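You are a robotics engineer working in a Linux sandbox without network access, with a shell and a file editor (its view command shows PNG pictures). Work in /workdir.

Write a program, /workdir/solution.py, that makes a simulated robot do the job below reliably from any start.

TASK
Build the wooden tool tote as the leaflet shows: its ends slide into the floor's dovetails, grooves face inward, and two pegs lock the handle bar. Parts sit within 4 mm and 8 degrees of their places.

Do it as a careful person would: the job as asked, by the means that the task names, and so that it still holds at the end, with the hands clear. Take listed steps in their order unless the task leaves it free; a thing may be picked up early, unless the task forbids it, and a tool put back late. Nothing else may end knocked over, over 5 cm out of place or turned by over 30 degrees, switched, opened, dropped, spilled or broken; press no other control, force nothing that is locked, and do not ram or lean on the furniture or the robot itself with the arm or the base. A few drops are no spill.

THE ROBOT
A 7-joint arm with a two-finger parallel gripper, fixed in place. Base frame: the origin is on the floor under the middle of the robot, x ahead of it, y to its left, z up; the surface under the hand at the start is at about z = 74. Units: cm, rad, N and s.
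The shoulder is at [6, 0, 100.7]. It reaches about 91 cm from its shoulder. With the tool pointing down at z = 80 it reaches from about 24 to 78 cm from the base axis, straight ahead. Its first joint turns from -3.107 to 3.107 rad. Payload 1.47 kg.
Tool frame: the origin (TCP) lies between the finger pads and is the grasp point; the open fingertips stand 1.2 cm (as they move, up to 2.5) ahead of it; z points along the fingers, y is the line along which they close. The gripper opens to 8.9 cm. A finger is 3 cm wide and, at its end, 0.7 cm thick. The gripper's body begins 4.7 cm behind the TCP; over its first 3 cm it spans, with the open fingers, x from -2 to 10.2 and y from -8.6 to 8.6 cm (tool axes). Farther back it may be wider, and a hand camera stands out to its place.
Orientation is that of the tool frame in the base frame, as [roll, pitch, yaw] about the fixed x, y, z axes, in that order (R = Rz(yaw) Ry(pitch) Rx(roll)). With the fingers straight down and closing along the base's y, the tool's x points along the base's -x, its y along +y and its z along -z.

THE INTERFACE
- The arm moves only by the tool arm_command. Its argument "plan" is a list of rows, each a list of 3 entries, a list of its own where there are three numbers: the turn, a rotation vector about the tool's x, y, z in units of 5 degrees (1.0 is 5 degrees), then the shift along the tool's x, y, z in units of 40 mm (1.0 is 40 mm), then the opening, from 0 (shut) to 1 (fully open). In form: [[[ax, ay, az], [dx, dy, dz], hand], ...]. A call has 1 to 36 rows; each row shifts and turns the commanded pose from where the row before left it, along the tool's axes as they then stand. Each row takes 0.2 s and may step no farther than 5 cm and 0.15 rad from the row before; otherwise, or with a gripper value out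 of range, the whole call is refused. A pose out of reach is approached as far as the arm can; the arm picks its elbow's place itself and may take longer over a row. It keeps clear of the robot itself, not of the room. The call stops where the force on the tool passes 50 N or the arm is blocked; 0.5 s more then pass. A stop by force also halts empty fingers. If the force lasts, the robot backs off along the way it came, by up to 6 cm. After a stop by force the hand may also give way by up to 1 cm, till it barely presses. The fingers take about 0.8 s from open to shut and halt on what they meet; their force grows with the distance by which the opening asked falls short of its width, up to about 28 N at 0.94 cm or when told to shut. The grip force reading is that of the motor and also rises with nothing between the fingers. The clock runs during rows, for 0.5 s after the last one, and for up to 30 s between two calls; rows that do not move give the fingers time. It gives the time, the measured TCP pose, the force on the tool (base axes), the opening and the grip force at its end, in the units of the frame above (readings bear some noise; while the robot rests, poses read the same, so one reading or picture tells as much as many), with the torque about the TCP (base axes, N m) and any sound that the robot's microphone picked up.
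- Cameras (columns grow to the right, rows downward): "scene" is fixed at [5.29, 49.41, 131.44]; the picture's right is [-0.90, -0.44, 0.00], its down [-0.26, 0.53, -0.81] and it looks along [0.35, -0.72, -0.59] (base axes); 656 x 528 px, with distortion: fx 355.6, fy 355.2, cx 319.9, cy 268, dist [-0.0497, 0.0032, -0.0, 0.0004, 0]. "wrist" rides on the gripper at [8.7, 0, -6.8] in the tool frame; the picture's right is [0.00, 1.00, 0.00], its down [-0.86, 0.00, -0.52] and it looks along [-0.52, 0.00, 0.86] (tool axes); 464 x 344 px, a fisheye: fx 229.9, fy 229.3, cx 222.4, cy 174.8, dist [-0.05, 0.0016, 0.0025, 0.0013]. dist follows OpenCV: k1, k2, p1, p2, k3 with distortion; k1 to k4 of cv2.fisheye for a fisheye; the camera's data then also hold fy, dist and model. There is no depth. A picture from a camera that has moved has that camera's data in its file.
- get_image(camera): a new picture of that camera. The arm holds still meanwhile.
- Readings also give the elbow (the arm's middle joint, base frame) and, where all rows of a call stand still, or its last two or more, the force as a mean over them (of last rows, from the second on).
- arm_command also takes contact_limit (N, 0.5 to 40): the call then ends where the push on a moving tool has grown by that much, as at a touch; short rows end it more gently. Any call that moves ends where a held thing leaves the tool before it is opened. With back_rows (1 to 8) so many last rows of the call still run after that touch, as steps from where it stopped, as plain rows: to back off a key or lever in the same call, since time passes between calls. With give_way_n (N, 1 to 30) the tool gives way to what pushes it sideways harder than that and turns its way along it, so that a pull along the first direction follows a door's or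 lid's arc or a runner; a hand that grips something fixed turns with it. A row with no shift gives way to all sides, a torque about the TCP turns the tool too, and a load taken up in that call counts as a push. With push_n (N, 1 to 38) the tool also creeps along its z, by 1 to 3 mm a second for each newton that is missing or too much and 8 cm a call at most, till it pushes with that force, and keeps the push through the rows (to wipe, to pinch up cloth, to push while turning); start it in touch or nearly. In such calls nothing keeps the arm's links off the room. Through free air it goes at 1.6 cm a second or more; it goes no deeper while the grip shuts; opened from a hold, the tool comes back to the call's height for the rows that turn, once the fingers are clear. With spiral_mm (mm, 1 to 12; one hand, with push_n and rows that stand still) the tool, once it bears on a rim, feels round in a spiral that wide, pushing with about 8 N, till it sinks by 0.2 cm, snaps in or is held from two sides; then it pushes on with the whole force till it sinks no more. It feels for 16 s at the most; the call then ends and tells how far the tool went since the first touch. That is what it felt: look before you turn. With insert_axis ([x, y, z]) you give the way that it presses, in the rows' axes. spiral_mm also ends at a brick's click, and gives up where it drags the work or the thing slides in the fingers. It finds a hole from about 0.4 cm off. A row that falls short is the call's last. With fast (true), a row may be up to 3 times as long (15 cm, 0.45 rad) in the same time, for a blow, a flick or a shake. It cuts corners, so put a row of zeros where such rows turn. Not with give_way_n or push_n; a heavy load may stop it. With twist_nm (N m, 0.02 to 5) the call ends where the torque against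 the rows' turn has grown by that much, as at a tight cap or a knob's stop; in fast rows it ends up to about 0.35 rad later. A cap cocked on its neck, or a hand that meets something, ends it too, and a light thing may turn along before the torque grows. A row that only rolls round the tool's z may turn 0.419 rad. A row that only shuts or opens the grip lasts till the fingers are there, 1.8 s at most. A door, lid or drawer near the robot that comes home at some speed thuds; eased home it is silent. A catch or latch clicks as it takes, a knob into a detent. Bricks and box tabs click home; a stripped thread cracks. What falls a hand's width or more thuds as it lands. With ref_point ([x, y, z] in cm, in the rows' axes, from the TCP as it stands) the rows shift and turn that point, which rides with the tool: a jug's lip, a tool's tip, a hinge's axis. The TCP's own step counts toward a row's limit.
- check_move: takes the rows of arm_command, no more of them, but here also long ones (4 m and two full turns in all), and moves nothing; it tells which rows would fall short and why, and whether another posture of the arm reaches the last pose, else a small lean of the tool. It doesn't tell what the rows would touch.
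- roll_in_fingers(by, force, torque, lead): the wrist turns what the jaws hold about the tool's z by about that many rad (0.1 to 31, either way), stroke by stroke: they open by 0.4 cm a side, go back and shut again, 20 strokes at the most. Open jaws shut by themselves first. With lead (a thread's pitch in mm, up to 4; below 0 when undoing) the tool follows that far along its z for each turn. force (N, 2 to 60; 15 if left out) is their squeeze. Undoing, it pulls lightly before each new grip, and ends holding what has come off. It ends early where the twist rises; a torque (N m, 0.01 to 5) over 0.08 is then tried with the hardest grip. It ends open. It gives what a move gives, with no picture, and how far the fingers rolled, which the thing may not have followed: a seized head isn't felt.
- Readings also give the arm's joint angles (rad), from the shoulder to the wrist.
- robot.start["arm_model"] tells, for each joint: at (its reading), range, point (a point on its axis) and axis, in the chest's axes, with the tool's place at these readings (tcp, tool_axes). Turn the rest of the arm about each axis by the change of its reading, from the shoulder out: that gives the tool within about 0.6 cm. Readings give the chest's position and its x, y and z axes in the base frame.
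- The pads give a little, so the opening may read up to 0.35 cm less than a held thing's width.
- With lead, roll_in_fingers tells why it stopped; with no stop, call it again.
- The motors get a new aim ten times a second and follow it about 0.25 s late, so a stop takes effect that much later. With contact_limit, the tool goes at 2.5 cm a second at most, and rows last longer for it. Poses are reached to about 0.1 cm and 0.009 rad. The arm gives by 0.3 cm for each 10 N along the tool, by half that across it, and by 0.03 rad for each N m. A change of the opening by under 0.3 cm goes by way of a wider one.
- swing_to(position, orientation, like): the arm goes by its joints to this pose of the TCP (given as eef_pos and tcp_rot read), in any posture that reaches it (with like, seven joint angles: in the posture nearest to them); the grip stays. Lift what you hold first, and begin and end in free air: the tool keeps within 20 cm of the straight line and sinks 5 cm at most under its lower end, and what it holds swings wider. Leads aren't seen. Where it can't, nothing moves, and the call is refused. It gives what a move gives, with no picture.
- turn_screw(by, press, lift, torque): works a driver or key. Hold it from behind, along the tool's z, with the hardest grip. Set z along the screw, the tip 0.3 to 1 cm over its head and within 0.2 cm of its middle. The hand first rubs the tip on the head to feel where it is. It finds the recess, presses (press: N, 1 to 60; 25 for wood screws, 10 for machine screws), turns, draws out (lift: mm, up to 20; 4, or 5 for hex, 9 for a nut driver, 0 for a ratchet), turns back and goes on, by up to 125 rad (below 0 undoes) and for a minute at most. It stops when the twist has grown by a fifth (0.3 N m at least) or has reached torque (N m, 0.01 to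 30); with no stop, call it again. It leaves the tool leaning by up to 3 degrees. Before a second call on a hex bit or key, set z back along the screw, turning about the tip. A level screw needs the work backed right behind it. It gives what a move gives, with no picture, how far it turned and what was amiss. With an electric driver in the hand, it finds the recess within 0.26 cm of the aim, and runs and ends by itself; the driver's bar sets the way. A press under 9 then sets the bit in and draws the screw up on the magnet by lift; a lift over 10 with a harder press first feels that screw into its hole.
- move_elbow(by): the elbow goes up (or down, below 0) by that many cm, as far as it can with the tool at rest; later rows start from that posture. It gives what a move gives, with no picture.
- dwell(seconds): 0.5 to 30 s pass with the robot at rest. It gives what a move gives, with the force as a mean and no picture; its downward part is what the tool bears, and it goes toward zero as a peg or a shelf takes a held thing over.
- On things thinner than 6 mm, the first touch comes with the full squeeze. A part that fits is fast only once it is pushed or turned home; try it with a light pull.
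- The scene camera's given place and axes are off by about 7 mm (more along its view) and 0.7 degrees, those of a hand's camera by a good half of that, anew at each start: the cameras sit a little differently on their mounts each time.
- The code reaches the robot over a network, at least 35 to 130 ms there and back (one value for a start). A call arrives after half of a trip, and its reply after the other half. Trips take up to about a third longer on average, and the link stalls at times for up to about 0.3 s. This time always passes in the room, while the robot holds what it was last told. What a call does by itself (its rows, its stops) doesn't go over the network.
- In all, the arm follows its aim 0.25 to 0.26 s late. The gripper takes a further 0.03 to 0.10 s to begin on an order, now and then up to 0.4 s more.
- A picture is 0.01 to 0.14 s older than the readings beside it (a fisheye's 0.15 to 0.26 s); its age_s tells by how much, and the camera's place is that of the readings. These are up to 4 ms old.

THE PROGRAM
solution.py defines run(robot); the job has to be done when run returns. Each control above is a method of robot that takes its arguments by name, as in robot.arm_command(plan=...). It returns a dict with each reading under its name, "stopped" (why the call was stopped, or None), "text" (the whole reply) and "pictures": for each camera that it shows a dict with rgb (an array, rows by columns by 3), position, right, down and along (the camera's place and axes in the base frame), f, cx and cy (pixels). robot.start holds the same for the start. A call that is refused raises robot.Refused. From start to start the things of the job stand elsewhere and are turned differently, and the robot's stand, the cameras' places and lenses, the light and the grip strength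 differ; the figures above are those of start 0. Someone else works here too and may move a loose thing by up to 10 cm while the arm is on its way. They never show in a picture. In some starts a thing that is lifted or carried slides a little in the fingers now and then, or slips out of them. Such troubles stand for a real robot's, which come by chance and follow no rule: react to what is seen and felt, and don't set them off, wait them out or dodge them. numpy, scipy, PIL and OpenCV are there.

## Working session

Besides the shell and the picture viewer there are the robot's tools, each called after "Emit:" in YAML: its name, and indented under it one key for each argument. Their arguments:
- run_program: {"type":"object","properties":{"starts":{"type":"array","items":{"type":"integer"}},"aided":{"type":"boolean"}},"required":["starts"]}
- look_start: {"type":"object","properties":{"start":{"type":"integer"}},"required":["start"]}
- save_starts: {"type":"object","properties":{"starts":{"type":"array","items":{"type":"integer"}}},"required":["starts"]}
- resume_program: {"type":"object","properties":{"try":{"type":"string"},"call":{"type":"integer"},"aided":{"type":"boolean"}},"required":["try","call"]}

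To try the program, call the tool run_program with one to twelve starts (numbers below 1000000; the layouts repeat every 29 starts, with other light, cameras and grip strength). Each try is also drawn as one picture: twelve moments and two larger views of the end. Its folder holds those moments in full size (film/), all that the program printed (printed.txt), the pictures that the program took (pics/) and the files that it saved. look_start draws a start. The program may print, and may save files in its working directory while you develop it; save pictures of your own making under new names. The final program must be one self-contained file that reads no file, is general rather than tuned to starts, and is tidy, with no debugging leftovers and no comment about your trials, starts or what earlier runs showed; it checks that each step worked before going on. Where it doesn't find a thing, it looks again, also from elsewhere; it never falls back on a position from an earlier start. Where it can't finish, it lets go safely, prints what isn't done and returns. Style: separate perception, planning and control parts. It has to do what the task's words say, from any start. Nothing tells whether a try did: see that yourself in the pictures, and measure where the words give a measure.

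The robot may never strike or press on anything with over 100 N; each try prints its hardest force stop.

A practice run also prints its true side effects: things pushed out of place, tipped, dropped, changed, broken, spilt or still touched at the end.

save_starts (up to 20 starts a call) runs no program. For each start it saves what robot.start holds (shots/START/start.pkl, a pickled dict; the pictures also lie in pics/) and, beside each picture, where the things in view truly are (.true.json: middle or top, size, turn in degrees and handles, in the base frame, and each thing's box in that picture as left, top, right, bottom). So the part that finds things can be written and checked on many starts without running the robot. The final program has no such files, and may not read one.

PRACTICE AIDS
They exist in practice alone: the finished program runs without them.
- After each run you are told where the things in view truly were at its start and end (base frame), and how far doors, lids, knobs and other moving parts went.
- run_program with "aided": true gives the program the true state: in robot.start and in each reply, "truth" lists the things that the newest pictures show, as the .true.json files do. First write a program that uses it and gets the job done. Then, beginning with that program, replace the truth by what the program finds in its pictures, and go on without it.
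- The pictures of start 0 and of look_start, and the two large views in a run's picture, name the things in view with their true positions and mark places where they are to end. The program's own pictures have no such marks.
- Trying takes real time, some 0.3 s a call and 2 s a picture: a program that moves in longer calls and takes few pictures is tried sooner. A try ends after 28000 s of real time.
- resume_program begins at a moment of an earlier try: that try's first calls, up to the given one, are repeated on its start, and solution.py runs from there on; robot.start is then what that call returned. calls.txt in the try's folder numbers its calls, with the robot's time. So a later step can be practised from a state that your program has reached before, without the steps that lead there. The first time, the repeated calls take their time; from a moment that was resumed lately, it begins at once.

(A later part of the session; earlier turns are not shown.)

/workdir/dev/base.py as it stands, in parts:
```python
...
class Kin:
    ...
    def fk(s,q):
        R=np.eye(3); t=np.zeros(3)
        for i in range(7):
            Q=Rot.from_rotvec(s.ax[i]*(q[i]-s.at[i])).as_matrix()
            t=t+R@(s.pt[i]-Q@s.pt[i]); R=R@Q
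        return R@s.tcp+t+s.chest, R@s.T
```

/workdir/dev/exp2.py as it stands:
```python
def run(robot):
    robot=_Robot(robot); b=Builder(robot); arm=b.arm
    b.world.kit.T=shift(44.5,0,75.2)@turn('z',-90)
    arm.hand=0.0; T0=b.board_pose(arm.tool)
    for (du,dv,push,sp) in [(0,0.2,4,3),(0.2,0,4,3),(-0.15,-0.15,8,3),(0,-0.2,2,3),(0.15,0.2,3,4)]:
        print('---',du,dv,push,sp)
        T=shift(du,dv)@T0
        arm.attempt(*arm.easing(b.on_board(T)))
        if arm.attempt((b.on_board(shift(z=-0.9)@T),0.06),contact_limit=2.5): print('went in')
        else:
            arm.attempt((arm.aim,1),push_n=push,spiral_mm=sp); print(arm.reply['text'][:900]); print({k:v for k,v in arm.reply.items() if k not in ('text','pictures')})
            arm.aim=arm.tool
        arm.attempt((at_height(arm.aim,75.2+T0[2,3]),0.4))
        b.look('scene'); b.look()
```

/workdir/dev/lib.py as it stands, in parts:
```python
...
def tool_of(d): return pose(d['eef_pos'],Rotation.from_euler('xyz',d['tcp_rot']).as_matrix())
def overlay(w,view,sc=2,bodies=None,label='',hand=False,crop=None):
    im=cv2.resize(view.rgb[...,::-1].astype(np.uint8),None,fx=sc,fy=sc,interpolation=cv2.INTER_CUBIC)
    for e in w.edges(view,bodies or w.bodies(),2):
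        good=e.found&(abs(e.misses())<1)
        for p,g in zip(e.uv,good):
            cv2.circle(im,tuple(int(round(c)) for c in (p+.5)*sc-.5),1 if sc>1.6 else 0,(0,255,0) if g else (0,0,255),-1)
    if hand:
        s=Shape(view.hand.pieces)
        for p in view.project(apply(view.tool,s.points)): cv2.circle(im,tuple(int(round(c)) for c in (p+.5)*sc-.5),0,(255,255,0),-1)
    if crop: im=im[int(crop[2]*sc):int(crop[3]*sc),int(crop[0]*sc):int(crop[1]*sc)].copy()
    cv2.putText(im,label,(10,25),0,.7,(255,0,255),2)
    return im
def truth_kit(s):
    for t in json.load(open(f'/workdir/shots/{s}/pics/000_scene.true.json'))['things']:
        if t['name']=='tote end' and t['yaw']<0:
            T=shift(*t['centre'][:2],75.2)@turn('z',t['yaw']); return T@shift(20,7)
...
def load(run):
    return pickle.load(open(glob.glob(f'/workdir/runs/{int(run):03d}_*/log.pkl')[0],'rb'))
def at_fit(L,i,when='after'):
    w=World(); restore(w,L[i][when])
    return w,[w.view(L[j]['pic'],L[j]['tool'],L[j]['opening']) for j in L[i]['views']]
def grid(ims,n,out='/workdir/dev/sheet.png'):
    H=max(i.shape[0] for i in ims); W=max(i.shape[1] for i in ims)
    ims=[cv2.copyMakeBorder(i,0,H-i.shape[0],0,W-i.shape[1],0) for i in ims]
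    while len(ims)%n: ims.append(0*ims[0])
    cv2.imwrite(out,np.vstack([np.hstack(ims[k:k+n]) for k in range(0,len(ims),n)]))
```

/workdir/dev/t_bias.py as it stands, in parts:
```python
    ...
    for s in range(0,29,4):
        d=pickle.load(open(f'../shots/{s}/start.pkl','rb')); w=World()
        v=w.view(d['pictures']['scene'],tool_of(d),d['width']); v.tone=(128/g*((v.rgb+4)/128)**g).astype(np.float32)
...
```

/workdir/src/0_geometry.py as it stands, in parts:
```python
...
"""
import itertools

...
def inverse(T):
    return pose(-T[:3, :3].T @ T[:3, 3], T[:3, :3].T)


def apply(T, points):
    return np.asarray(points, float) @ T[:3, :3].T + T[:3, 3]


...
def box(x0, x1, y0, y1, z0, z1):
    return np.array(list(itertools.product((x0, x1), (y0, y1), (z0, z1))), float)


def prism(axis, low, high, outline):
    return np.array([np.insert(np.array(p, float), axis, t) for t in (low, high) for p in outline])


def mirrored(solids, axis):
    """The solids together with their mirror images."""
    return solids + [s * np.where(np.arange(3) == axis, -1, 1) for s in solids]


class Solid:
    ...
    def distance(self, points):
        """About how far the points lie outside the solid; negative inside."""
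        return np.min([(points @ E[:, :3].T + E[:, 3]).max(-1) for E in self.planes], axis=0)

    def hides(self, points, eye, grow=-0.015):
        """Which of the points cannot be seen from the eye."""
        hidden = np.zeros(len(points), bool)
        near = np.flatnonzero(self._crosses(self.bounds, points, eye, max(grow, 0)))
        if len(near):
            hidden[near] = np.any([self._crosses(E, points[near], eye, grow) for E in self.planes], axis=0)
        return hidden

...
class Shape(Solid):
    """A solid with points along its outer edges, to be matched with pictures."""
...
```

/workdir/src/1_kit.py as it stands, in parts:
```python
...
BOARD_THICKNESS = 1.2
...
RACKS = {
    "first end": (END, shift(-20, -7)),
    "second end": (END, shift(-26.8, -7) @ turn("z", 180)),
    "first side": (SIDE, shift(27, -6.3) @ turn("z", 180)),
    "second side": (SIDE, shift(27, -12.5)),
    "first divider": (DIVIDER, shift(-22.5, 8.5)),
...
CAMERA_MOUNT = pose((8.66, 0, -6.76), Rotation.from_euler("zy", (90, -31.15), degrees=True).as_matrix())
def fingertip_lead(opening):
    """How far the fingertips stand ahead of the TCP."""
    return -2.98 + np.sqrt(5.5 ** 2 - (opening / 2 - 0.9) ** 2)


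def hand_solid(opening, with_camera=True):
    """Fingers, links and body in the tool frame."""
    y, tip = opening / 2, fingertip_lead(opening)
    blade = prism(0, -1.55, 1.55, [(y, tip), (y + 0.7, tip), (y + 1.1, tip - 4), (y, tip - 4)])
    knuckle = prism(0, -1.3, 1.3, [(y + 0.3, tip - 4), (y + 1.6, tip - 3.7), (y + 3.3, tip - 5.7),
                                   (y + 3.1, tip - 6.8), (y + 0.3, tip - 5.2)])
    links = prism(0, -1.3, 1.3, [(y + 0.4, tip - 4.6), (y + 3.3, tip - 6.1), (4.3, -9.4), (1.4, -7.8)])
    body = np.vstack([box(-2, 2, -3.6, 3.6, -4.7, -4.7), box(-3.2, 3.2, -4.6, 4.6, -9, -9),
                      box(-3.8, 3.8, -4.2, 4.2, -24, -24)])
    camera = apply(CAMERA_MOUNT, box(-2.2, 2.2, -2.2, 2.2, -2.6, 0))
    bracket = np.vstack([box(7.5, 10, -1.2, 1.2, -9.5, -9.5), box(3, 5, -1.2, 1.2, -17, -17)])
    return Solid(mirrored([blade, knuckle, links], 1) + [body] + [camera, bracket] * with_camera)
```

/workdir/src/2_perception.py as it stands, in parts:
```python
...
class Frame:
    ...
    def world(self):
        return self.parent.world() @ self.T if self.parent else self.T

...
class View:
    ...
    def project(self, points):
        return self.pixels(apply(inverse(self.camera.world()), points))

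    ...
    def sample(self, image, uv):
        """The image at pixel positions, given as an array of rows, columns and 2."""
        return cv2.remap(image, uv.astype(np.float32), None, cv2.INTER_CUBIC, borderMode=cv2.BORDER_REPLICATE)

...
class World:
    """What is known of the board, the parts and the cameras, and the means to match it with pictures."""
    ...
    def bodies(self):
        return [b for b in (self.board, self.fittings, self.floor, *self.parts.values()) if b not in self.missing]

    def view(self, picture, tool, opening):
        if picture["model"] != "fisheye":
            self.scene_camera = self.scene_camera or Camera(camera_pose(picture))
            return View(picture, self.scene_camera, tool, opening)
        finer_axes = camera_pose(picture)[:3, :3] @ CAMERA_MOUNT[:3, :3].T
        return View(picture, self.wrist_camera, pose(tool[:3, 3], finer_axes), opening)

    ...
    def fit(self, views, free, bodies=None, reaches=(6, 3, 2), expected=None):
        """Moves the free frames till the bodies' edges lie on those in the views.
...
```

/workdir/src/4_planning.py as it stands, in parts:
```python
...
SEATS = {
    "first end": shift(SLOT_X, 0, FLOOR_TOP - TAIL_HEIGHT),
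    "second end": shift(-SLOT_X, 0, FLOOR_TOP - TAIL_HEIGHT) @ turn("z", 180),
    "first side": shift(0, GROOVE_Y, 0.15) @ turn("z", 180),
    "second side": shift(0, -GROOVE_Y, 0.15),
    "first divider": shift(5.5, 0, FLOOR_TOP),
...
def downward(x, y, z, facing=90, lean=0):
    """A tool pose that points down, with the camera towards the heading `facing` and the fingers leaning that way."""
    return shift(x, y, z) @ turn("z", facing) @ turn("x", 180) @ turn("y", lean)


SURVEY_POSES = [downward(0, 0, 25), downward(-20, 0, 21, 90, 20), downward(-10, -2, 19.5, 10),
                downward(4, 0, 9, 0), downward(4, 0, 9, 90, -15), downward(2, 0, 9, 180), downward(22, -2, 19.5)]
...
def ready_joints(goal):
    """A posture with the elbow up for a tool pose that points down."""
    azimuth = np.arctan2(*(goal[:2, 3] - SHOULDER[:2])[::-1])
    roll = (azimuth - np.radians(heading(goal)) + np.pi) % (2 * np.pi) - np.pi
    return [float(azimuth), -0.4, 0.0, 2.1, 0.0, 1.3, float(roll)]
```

Emit:
resume_program:
  try: "010_start0"
  call: 136

```text
start 0: the program ran to its end; ended at 211 s after 30 calls; force stops 0; side effects: none; picture: runs/011_start0/film.png
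truly, at the start (base frame, cm): tote end middle [37.5, 20.0, 82.4], turned -90.0 degrees; tote side middle [32.0, -27.0, 78.8], turned -90.0 degrees; oak peg middle [50.5, -25.0, 78.1], turned -90.0 degrees; tote end middle [37.5, 26.8, 82.4], turned 90.0 degrees; tote side middle [38.2, -27.0, 78.8], turned 90.0 degrees; oak peg middle [50.5, -31.0, 78.1], turned -90.0 degrees; tote divider middle [37.5, 33.5, 78.0], turned -90.0 degrees; tote divider middle [53.0, 22.5, 78.0], turned -90.0 degrees; tote divider middle [53.0, 30.0, 78.0], turned -90.0 degrees; oak handle bar middle [56.3, 0.0, 77.4], turned -90.0 degrees; tote floor middle [44.5, 0.0, 76.1], turned -90.0 degrees; tote board middle [44.5, 0.0, 75.8], turned -90.0 degrees
truly, at the end (base frame, cm): tote end middle [41.8, -11.5, 83.4], turned -90.0 degrees; tote side middle [32.0, -27.0, 78.8], turned -90.0 degrees; oak peg middle [50.5, -25.0, 78.1], turned -90.0 degrees; tote end middle [44.6, 11.5, 83.4], turned 90.0 degrees; tote side middle [38.2, -27.0, 78.8], turned 90.0 degrees; oak peg middle [50.5, -31.0, 78.1], turned -90.0 degrees; tote divider middle [37.5, 33.5, 78.0], turned -90.0 degrees; tote divider middle [53.0, 22.5, 78.0], turned -90.0 degrees; tote divider middle [53.0, 30.0, 78.0], turned -90.0 degrees; oak handle bar middle [56.3, 0.0, 77.4], turned -90.0 degrees; tote floor middle [44.5, 0.0, 76.1], turned -90.0 degrees; tote board middle [44.5, 0.0, 75.8], turned -90.0 degrees; tote leaflet middle [73.9, -9.0, 87.3], turned -97.0 degrees
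--- 0 0.2 4 3
  1 174.0 run<<module>               n4  at [-2.    3.11 13.93] F [-0.4  0.4 -0.2] M [ 0.    0.02 -0.02] w 0.00   
  2 177.6 run<<module>               n15 at [-2.06  3.11 12.99] F [0.8 0.6 0.1] M [ 0.01 -0.01 -0.02] w 0.00 {'contact_limit': 2.5}  
went in
  3 178.8 run<<module>               n3  at [-2.07  3.1  13.89] F [-0.  -1.6 -0.3] M [-0.02 -0.01 -0.03] w 0.00   
--- 0.2 0 4 3
  7 181.5 run<<module>               n5  at [-1.86  2.88 13.9 ] F [ 0.6  0.7 -0.3] M [-0.02 -0.04  0.02] w 0.00   
  8 185.3 run<<module>               n16 at [-1.85  2.95 12.86] F [-0.7 -0.3 -0.1] M [ 0.01  0.01 -0.02] w 0.00 {'contact_limit': 2.5}  
went in
  9 186.4 run<<module>               n3  at [-1.83  2.94 13.82] F [-0.  -0.1  0.1] M [-0.03  0.01  0.  ] w 0.00   
--- -0.15 -0.15 8 3
 13 189.6 run<<module>               n7  at [-2.3   2.82 13.79] F [ 0.3 -0.3  0.1] M [-0.01 -0.02  0.02] w 0.00   
 14 193.2 run<<module>               n15 at [-2.23  2.73 12.89] F [0.7 0.6 0.2] M [-0.02  0.    0.01] w 0.00 {'contact_limit': 2.5}  
went in
 15 194.3 run<<module>               n3  at [-2.28  2.8  13.81] F [ 0.5  0.5 -0.7] M [-0.04  0.    0.  ] w 0.00   
--- 0 -0.2 2 3
 19 196.7 run<<module>               n3  at [-2.11  2.69 13.89] F [0.1 0.4 0.4] M [-0.02 -0.04 -0.02] w 0.00   
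 20 200.4 run<<module>               n16 at [-2.03  2.76 12.89] F [-0.3 -0.4  0.5] M [ 0.01 -0.02  0.01] w 0.00 {'contact_limit': 2.5}  
went in
 21 201.7 run<<module>               n3  at [-2.    2.73 13.76] F [-0.4  0.1  0.1] M [ 0.    0.   -0.01] w 0.00   
--- 0.15 0.2 3 4
 25 204.9 run<<module>               n7  at [-1.92  3.13 13.77] F [ 0.6  0.1 -0.1] M [-0.02  0.    0.03] w 0.00   
 26 208.4 run<<module>               n15 at [-1.9   3.14 12.8 ] F [0.7 0.6 1. ] M [-0.   -0.01 -0.03] w 0.00 {'contact_limit': 2.5}  
went in
 27 209.6 run<<module>               n3  at [-1.86  3.18 13.77] F [-0.4 -0.5  1. ] M [ 0.02  0.01 -0.03] w 0.00
```

```bash
cd /workdir; cat $(ls -d runs/* | tail -1)/printed.txt | sed 's/the force on the tool changed.*/TOUCH/' | cut -c1-1000
```

```text
--- 0 0.2 4 3
  1 174.0 run<<module>               n4  at [-2.    3.11 13.93] F [-0.4  0.4 -0.2] M [ 0.    0.02 -0.02] w 0.00   
  2 177.6 run<<module>               n15 at [-2.06  3.11 12.99] F [0.8 0.6 0.1] M [ 0.01 -0.01 -0.02] w 0.00 {'contact_limit': 2.5}  
went in
  3 178.8 run<<module>               n3  at [-2.07  3.1  13.89] F [-0.  -1.6 -0.3] M [-0.02 -0.01 -0.03] w 0.00   
--- 0.2 0 4 3
  7 181.5 run<<module>               n5  at [-1.86  2.88 13.9 ] F [ 0.6  0.7 -0.3] M [-0.02 -0.04  0.02] w 0.00   
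  8 185.3 run<<module>               n16 at [-1.85  2.95 12.86] F [-0.7 -0.3 -0.1] M [ 0.01  0.01 -0.02] w 0.00 {'contact_limit': 2.5}  
went in
  9 186.4 run<<module>               n3  at [-1.83  2.94 13.82] F [-0.  -0.1  0.1] M [-0.03  0.01  0.  ] w 0.00   
--- -0.15 -0.15 8 3
 13 189.6 run<<module>               n7  at [-2.3   2.82 13.79] F [ 0.3 -0.3  0.1] M [-0.01 -0.02  0.02] w 0.00   
 14 193.2 run<<module>               n15 at [-2.23  2.73 12.89] F [0.7 0.6 0.2] M [-0.02  0.    0.01] w 0.00 {'contact_limit': 2.5}  
went in
 15 194.3 run<<module>               n3  at [-2.28  2.8  13.81] F [ 0.5  0.5 -0.7] M [-0.04  0.    0.  ] w 0.00   
--- 0 -0.2 2 3
 19 196.7 run<<module>               n3  at [-2.11  2.69 13.89] F [0.1 0.4 0.4] M [-0.02 -0.04 -0.02] w 0.00   
 20 200.4 run<<module>               n16 at [-2.03  2.76 12.89] F [-0.3 -0.4  0.5] M [ 0.01 -0.02  0.01] w 0.00 {'contact_limit': 2.5}  
went in
 21 201.7 run<<module>               n3  at [-2.    2.73 13.76] F [-0.4  0.1  0.1] M [ 0.    0.   -0.01] w 0.00   
--- 0.15 0.2 3 4
 25 204.9 run<<module>               n7  at [-1.92  3.13 13.77] F [ 0.6  0.1 -0.1] M [-0.02  0.    0.03] w 0.00   
 26 208.4 run<<module>               n15 at [-1.9   3.14 12.8 ] F [0.7 0.6 1. ] M [-0.   -0.01 -0.03] w 0.00 {'contact_limit': 2.5}  
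went in
 27 209.6 run<<module>               n3  at [-1.86  3.18 13.77] F [-0.4 -0.5  1. ] M [ 0.02  0.01 -0.03] w 0.00   
```

```bash
cd /workdir/dev && cat > t_hand.py <<'E'
from lib import *
C=[]
for s in range(29):
    d=pickle.load(open(f'../shots/{s}/start.pkl','rb')); w=World()
    v=w.view(d['pictures']['scene'],tool_of(d),d['width'])
    e=apply(inverse(v.tool),v.camera.T[:3,3])-(0,0,-7); C.append((s,e,w,v,d['width'],None))
L=load(10)
for i,f in enumerate(L):
    if f['kind']=='fit' and len(f['views'])==2 and i>20:
        w,V=at_fit(L,i); v=V[1]; e=apply(inverse(v.tool),v.camera.T[:3,3])-(0,0,-7); C.append((-i,e,w,v,L[f['views'][1]]['opening'],1))
def rect(c,ax):
    s,e,w,v,op,done=c
    if not done:
        w.kit.T=truth_kit(s); w.fit([v],{w.scene_camera:[2,2,2,.02,.02,.02]},reaches=(14,10,6,3,2))
    r=0.05; a,z=np.meshgrid(np.arange(-13,13,r),np.arange(-24,5,r))
    P=np.zeros(a.shape+(3,)); P[...,ax]=a; P[...,2]=z
    im=np.clip(v.sample(v.rgb,v.project(apply(v.tool,P))),0,255); im=(255*(im/255)**.6)[...,::-1].astype(np.uint8).copy()
    for k in range(-12,13,2): cv2.line(im,(int((k+13)/r),0),(int((k+13)/r),8),(0,0,255)); cv2.putText(im,str(k),(int((k+13)/r)-8,22),0,.4,(0,0,255))
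    for k in range(-24,5,2): cv2.line(im,(0,int((k+24)/r)),(8,int((k+24)/r)),(0,0,255)); cv2.putText(im,str(k),(10,int((k+24)/r)+4),0,.4,(0,0,255))
    sh=Shape(hand_solid(op).pieces); eye=apply(inverse(v.tool),v.camera.T[:3,3]); p=sh.points; o=1-ax
    q=eye+(p-eye)*(eye[o]/(eye[o]-p[:,o]))[:,None]
    for x in q: cv2.circle(im,(int((x[ax]+13)/r),int((x[2]+24)/r)),0,(0,255,0))
    cv2.putText(im,f'{s} {op} {e.round()}',(60,570),0,.6,(255,0,255),2); return im
ims=[]
for ax in (1,0):
    for c in sorted(C,key=lambda c:-abs(c[1][1-ax])/np.linalg.norm(c[1]))[:3]: ims.append(rect(c,ax))
grid(ims,3)
E
python3 t_hand.py
```

```text
(no output)
```

View /workdir/dev/sheet.png

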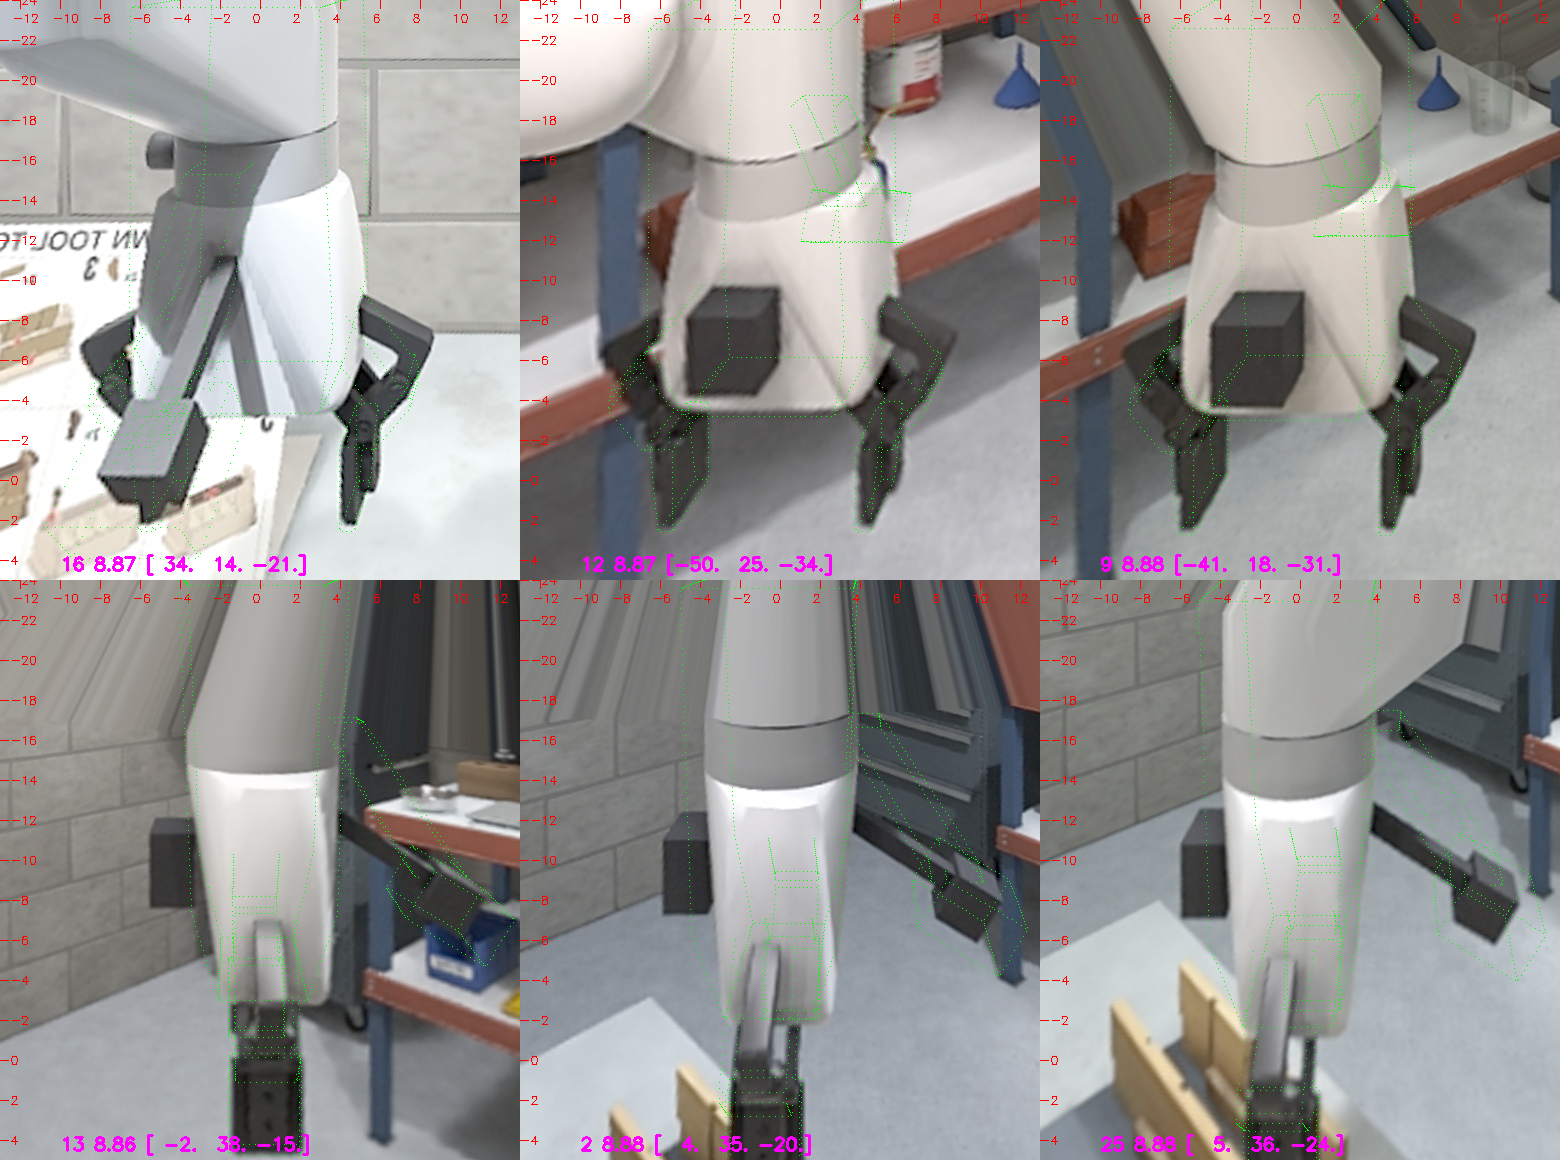

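```bash
cd /workdir/dev && cat > t_hand2.py <<'E'
from lib import *
L=load(10); ims=[]
def rect(w,v,op,x):
    w.tool.T=v.tool
    r=0.025; a,z=np.meshgrid(np.arange(-10,10,r),np.arange(-8,4,r))
    P=np.zeros(a.shape+(3,)); P[...,1]=a; P[...,2]=z; P[...,0]=x
    im=np.clip(v.sample(v.rgb,v.project(apply(v.tool,P))),0,255); im=(255*(im/255)**.45)[...,::-1].astype(np.uint8).copy()
    for k in range(-9,10): cv2.line(im,(int((k+10)/r),0),(int((k+10)/r),480),(0,0,255) if k%5==0 else (90,90,200)); cv2.putText(im,str(k),(int((k+10)/r)+2,470),0,.4,(0,0,255))
    for k in range(-8,4): cv2.line(im,(0,int((k+8)/r)),(800,int((k+8)/r)),(90,90,200)); cv2.putText(im,str(k),(2,int((k+8)/r)-2),0,.4,(0,0,255))
    cv2.putText(im,f'{op} x={x}',(60,420),0,.8,(255,0,255),2); return im
for i in (83,123,141,189):
    w,V=at_fit(L,i); ims.append(rect(w,V[0],L[L[i]['views'][0]]['opening'],0.6))
w,V=at_fit(L,3); ims.append(rect(w,V[0],8.88,0.6));ims.append(rect(w,V[0],8.88,0.0))
grid(ims,2)
E
python3 t_hand2.py
```

```text
(no output)
```

View /workdir/dev/sheet.png

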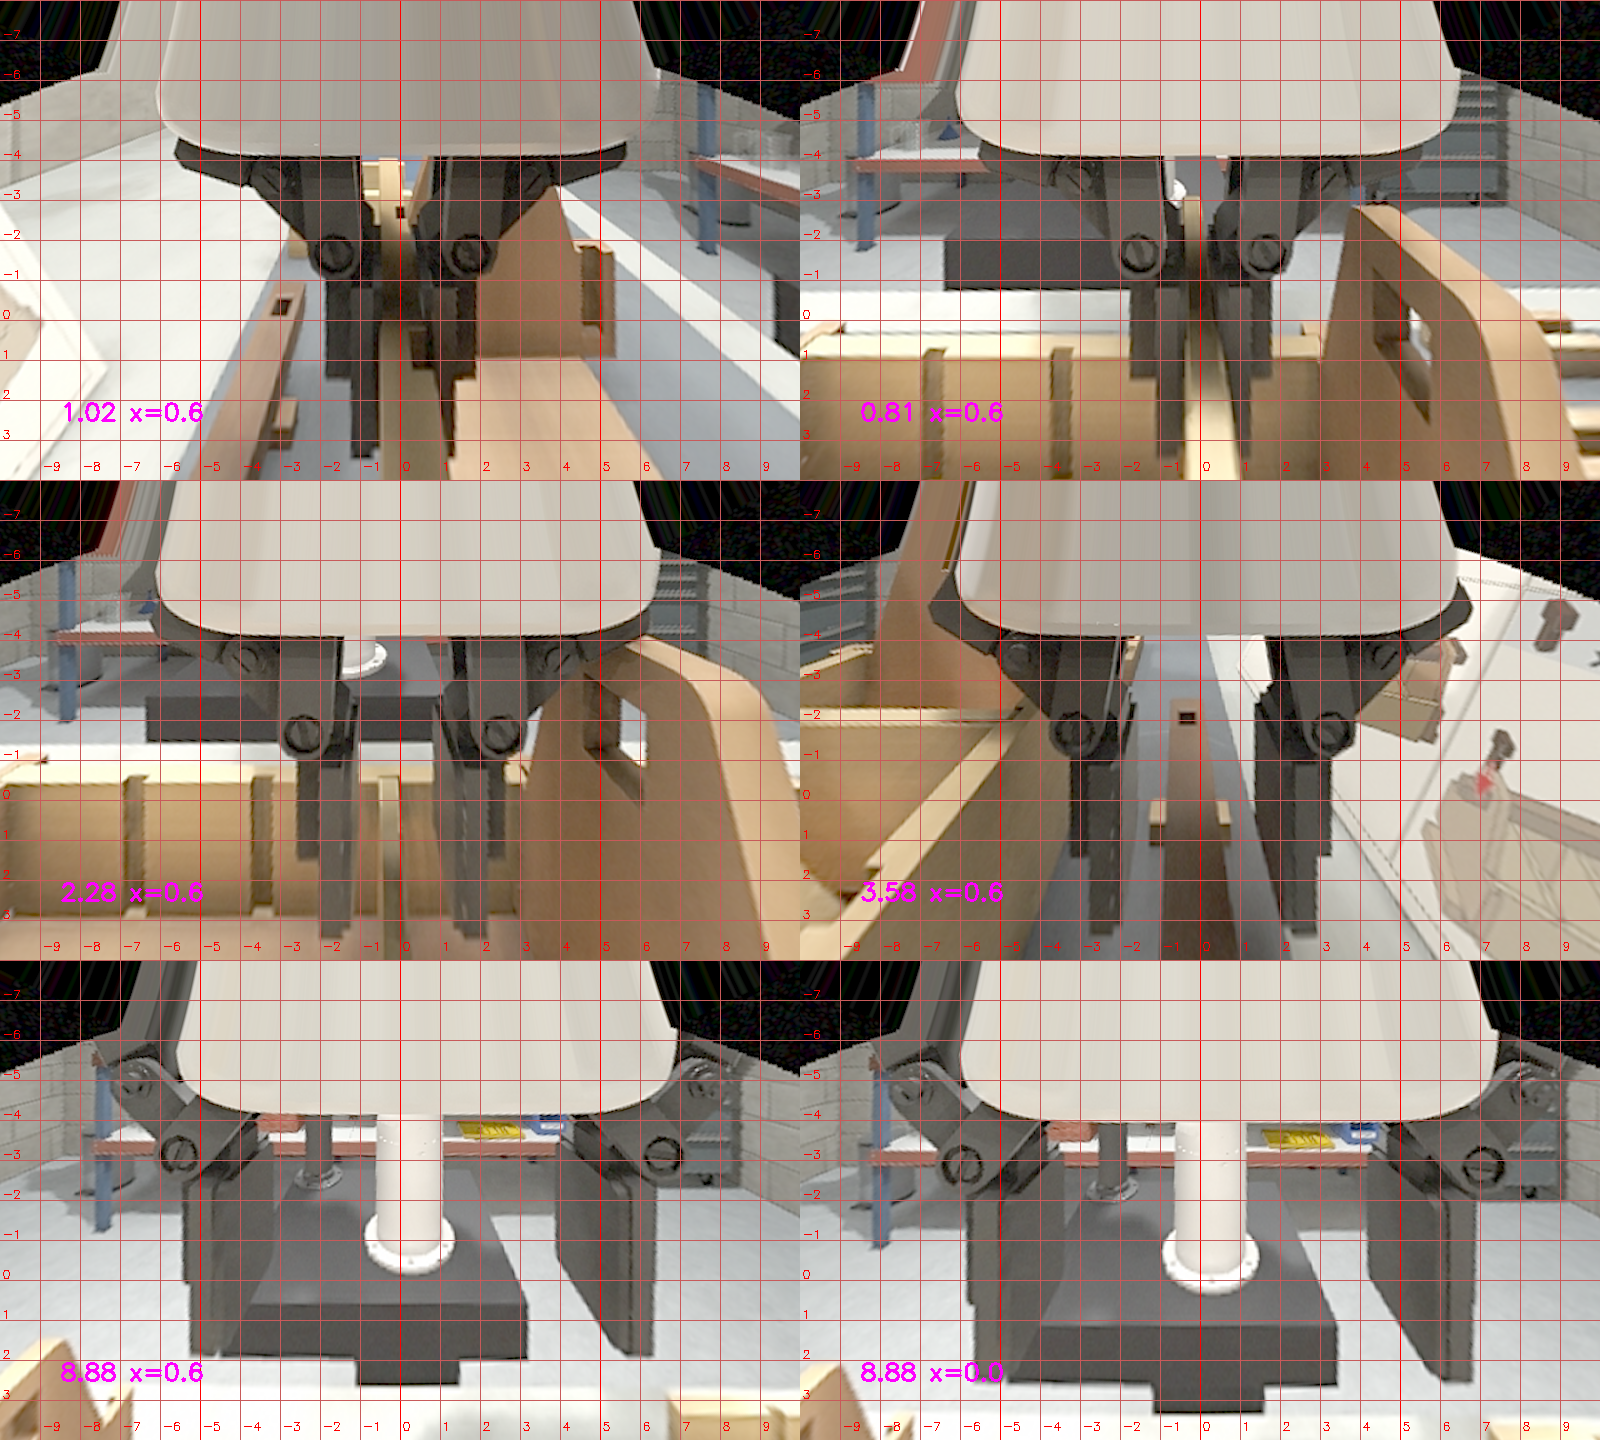

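```bash
cd /workdir && python3 - <<'E'
s=open('src/1_kit.py').read()
i=s.index("def hand_solid(")
s=s[:i]+'''@functools.lru_cache(maxsize=None)
def hand_shape(opening, with_camera=True):
    """Fingers, knuckles, body and camera in the tool frame."""
    y, tip = opening / 2, fingertip_lead(opening)
    swing = np.arcsin((y - 0.9) / 5.5) + 0.49
    elbow = np.array([3.5, -9.0]) + 5.5 * np.array([np.sin(swing), np.cos(swing)])
    blade = prism(0, -1.6, 1.6, [(y, tip), (y + 0.7, tip), (y + 1.2, tip - 1.8), (y + 1.2, tip - 3.8), (y, tip - 3.8)])
    bracket = prism(0, -1.3, 1.3, [(y, tip - 3.8), (y + 1.6, tip - 3.8), (y + 3.3, tip - 5.9), (y + 3.3, tip - 6.8),
                                   (1.4, -7.5), (y, tip - 5.2)])
    knuckle = prism(0, -0.65, 0.65, [(y + 2.6, tip - 5.6), elbow + (0, 0.3), elbow - (0, 0.5), (3.5, -9.6)])
    body = np.vstack([box(-2, 2, -4.4, 4.4, -4.7, -4.7), box(-2.2, 2.2, -5.3, 5.3, -5.6, -5.6),
                      box(-3.6, 3.6, -4.6, 4.6, -14.5, -14.5)])
    pieces = mirrored([blade, bracket, knuckle], 1) + [body, box(-3.9, 3.9, -3.9, 3.9, -26, -14.5),
                                                       box(-5.8, -3, -1.8, 1.8, -12.2, -8)]
    if with_camera:
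        pieces += [apply(CAMERA_MOUNT, box(-1.8, 1.8, -1.4, 1.4, -2.5, 0)),
                   np.vstack([box(8.6, 9.4, -0.7, 0.7, -8.4, -8.4), box(3.4, 4.4, -0.7, 0.7, -13, -13)])]
    return Shape(pieces, gap=0.6)

'''
open('src/1_kit.py','w').write(s)
s=open('src/0_geometry.py').read().replace("import itertools","import functools\nimport itertools")
open('src/0_geometry.py','w').write(s)
s=open('src/2_perception.py').read().replace("hand_solid(opening, with","hand_shape(round(opening, 1), with")
s=s.replace('''    def view(self, picture, tool, opening):''','''    def clearance(self, shape, T, ignore=()):
        """About how far a shape at a pose in the base frame stays from the table and the known bodies."""
        least = apply(T, shape.corners)[:, 2].min() - (self.kit.T[2, 3] - BOARD_THICKNESS)
        for body in self.bodies():
            if body not in ignore:
                there = inverse(body.world()) @ T
                least = min(least, body.shape.least_distance(apply(there, shape.points), least),
                            shape.least_distance(apply(inverse(there), body.shape.points), least))
        return least

    def view(self, picture, tool, opening):''')
open('src/2_perception.py','w').write(s)
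s=open('src/0_geometry.py').read().replace('''    def hides(self''','''    def least_distance(self, points, at_most):
        near = points[np.all(np.abs(points - self.middle) < self.size / 2 + max(at_most, 0), axis=1)]
        return min(at_most, self.distance(near).min()) if len(near) else at_most

    def hides(self''')
open('src/0_geometry.py','w').write(s)
s=open('dev/lib.py').read().replace("s=Shape(view.hand.pieces)","s=view.hand")
open('dev/lib.py','w').write(s)
E
cd dev && cat > t_clear.py <<'E'
from lib import *
w=World()
def state(n):
    for i,k in enumerate(SEATS): w.parts[k].T=SEATS[k] if i<n else RACKS[k][1]
def c(T,op,part): return round(w.clearance(hand_shape(op),w.kit.T@T,[w.parts[part]]),2)
state(4); t0=time.time()
for lean in (0,20,25,30,35):
    print(lean,[[c(downward(5.5,v,1.8+z,90,lean),2.2,'first divider') for z in (5.4,5.9,6.3)] for v in (-2,-2.5,-3,-3.5)])
state(7)
for op in (3.0,3.4): print(op,[c(downward(3,11.8,z,180),op,'handle bar') for z in (3.6,3.9,4.1,4.3,4.5)])
print(time.time()-t0)
# kinematics
d=pickle.load(open('../shots/0/start.pkl','rb')); print(d['arm_model'])
E
python3 t_clear.py
```

```text
0 [[np.float64(-0.59), np.float64(-0.49), np.float64(-0.41)], [np.float64(-0.59), np.float64(-0.49), np.float64(-0.49)], [np.float64(-0.59), np.float64(-0.49), np.float64(-0.58)], [np.float64(-0.63), np.float64(-0.56), np.float64(-0.49)]]
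20 [[np.float64(-0.61), np.float64(-0.63), np.float64(-0.51)], [np.float64(-0.48), np.float64(-0.31), np.float64(-0.22)], [np.float64(-0.09), np.float64(0.02), np.float64(0.1)], [np.float64(-0.14), np.float64(0.03), np.float64(0.17)]]
25 [[np.float64(-0.59), np.float64(-0.41), np.float64(-0.32)], [np.float64(-0.21), np.float64(-0.12), np.float64(-0.02)], [np.float64(0.17), np.float64(0.25), np.float64(0.32)], [np.float64(-0.2), np.float64(0.01), np.float64(0.18)]]
30 [[np.float64(-0.38), np.float64(-0.24), np.float64(-0.13)], [np.float64(-0.03), np.float64(0.09), np.float64(0.18)], [np.float64(0.15), np.float64(0.37), np.float64(0.5)], [np.float64(-0.28), np.float64(-0.03), np.float64(0.17)]]
35 [[np.float64(-0.17), np.float64(-0.09), np.float64(0.0)], [np.float64(0.2), np.float64(0.31), np.float64(0.33)], [np.float64(0.05), np.float64(0.24), np.float64(0.56)], [np.float64(-0.24), np.float64(-0.08), np.float64(0.11)]]
3.0 [np.float64(0.03), np.float64(0.3), np.float64(0.39), np.float64(0.59), np.float64(0.79)]
3.4 [np.float64(0.03), np.float64(0.26), np.float64(0.46), np.float64(0.65), np.float64(0.65)]
0.23487639427185059
{'at': [1.07896, -0.57718, -0.48398, 2.28446, -0.26128, 1.38632, -2.42897], 'range': [[-3.05433, 3.05433], [-2.02458, 2.05949], [-3.05433, 3.05433], [-0.05236, 3.15905], [-3.05433, 3.05433], [-1.65806, 3.10669], [-3.05433, 3.05433]], 'point': [[6.0, 0.0, 0.0], [6.0, 0.0, 0.0], [-1.55, -14.09, 24.55], [2.44, -11.81, 27.09], [30.26, 9.6, 28.16], [30.26, 9.6, 28.16], [36.01, 14.57, 18.46]], 'axis': [[0.0, 0.0, 1.0], [-0.8815, 0.4722, 0.0], [-0.2577, -0.4809, 0.838], [-0.5961, 0.7617, 0.2539], [0.7435, 0.643, -0.1836], [-0.6542, 0.7564, 0.0], [0.0, -0.0001, -1.0]], 'slides': [False, False, False, False, False, False, False], 'tcp': [36.0, 14.57, 3.48], 'tool_axes':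 [[-1.0, -0.0005, 0.0], [-0.0005, 1.0, -0.0001], [0.0, -0.0001, -1.0]]}
```

```bash
cd /workdir/dev && cat > t_reach.py <<'E'
from lib import *
from base import Kin
from scipy.optimize import least_squares
d=pickle.load(open('../shots/0/start.pkl','rb')); K=Kin(d); rg=np.array(d['arm_model']['range'])
def ik(T):
    q0=np.array(ready_joints(T))
    def f(q):
        p,R=K.fk(q); return np.r_[p-T[:3,3],20*Rotation.from_matrix(R@T[:3,:3].T).as_rotvec(),0.02*q[2]]
    r=least_squares(f,np.clip(q0,rg[:,0]+.01,rg[:,1]-.01),bounds=rg.T); return np.linalg.norm(r.fun[:6]),r.x
P={'end2':downward(-26.8,-7,19.5),'div2':downward(-30,5.6,19.5,90,32),'div2low':downward(-30,5.6,6,90,32),'div3':downward(-33.5,-10,19.5,90,32),'divseat':downward(0,-2.9,7.8,90,32),'divseat hi':downward(0,-2.9,23,90,32),
'peg2':downward(31,6,19.5),'peg2 carry':downward(31,6,22.5),'peg2 low':downward(31,6,6.4),'bar':downward(3,11.8,19.5,180),'barin':downward(31.5,0,14.5,180),'side2':downward(25,-12.5,6.6,0),'side2seat':downward(-2,-5.6,6.8,0),'sv1':SURVEY_POSES[1],'endin+':downward(-11.5,10.3,12.5),'endin+hi':downward(-11.5,10.3,15.7)}
seen=set()
for n,T in P.items():
    out=[]
    for s in range(29):
        e,q=ik(truth_kit(s)@T); out.append((e,q[3],q[1],q[5],q[6]))
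    out=np.array(out); print(n,'err',out[:,0].max().round(2),out[:,0].argmax(),'j4',out[:,1].min().round(2),out[:,1].max().round(2),'j2',out[:,2].min().round(2),out[:,2].max().round(2),'j6',out[:,3].min().round(2),out[:,3].max().round(2),'j7',out[:,4].min().round(2),out[:,4].max().round(2))
E
python3 t_reach.py
```

```text
end2 err 0.0 18 j4 1.28 2.28 j2 -0.16 0.59 j6 1.03 1.27 j7 0.5 0.86
div2 err 0.0 16 j4 1.21 2.25 j2 0.0 0.73 j6 0.51 0.87 j7 0.87 1.32
div2low err 0.0 1 j4 1.29 2.25 j2 0.31 0.91 j6 0.3 0.65 j7 1.17 1.75
div3 err 0.0 9 j4 1.57 2.47 j2 -0.24 0.49 j6 0.57 0.89 j7 1.23 1.62
divseat err 0.0 18 j4 2.28 3.07 j2 -0.22 0.28 j6 -0.31 0.18 j7 -0.62 1.88
divseat hi err 0.0 20 j4 2.28 2.88 j2 -0.82 -0.07 j6 0.34 0.54 j7 -0.04 0.83
peg2 err 0.0 11 j4 0.7 1.99 j2 0.09 0.93 j6 1.06 1.5 j7 -0.61 -0.21
peg2 carry err 0.12 20 j4 0.4 1.93 j2 0.07 1.05 j6 1.14 1.68 j7 -0.61 -0.21
peg2 low err 0.0 18 j4 1.04 2.14 j2 0.29 0.96 j6 0.71 1.15 j7 -0.61 -0.21
bar err 0.0 21 j4 0.86 1.94 j2 0.13 0.84 j6 1.07 1.44 j7 -1.64 -1.31
barin err 0.0 3 j4 1.33 2.26 j2 -0.01 0.65 j6 0.89 1.16 j7 -2.26 -1.81
side2 err 0.0 17 j4 2.11 2.83 j2 -0.29 0.31 j6 0.6 0.72 j7 0.8 1.42
side2seat err 0.0 10 j4 2.02 2.73 j2 -0.19 0.37 j6 0.6 0.76 j7 1.6 2.02
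sv1 err 0.0 17 j4 1.61 2.47 j2 -0.31 0.41 j6 0.66 0.87 j7 0.5 0.97
endin+ err 0.0 4 j4 0.76 2.05 j2 0.21 1.01 j6 0.88 1.37 j7 0.16 0.47
endin+hi err 0.0 20 j4 0.62 2.01 j2 0.16 1.04 j6 0.96 1.48 j7 0.16 0.47
```

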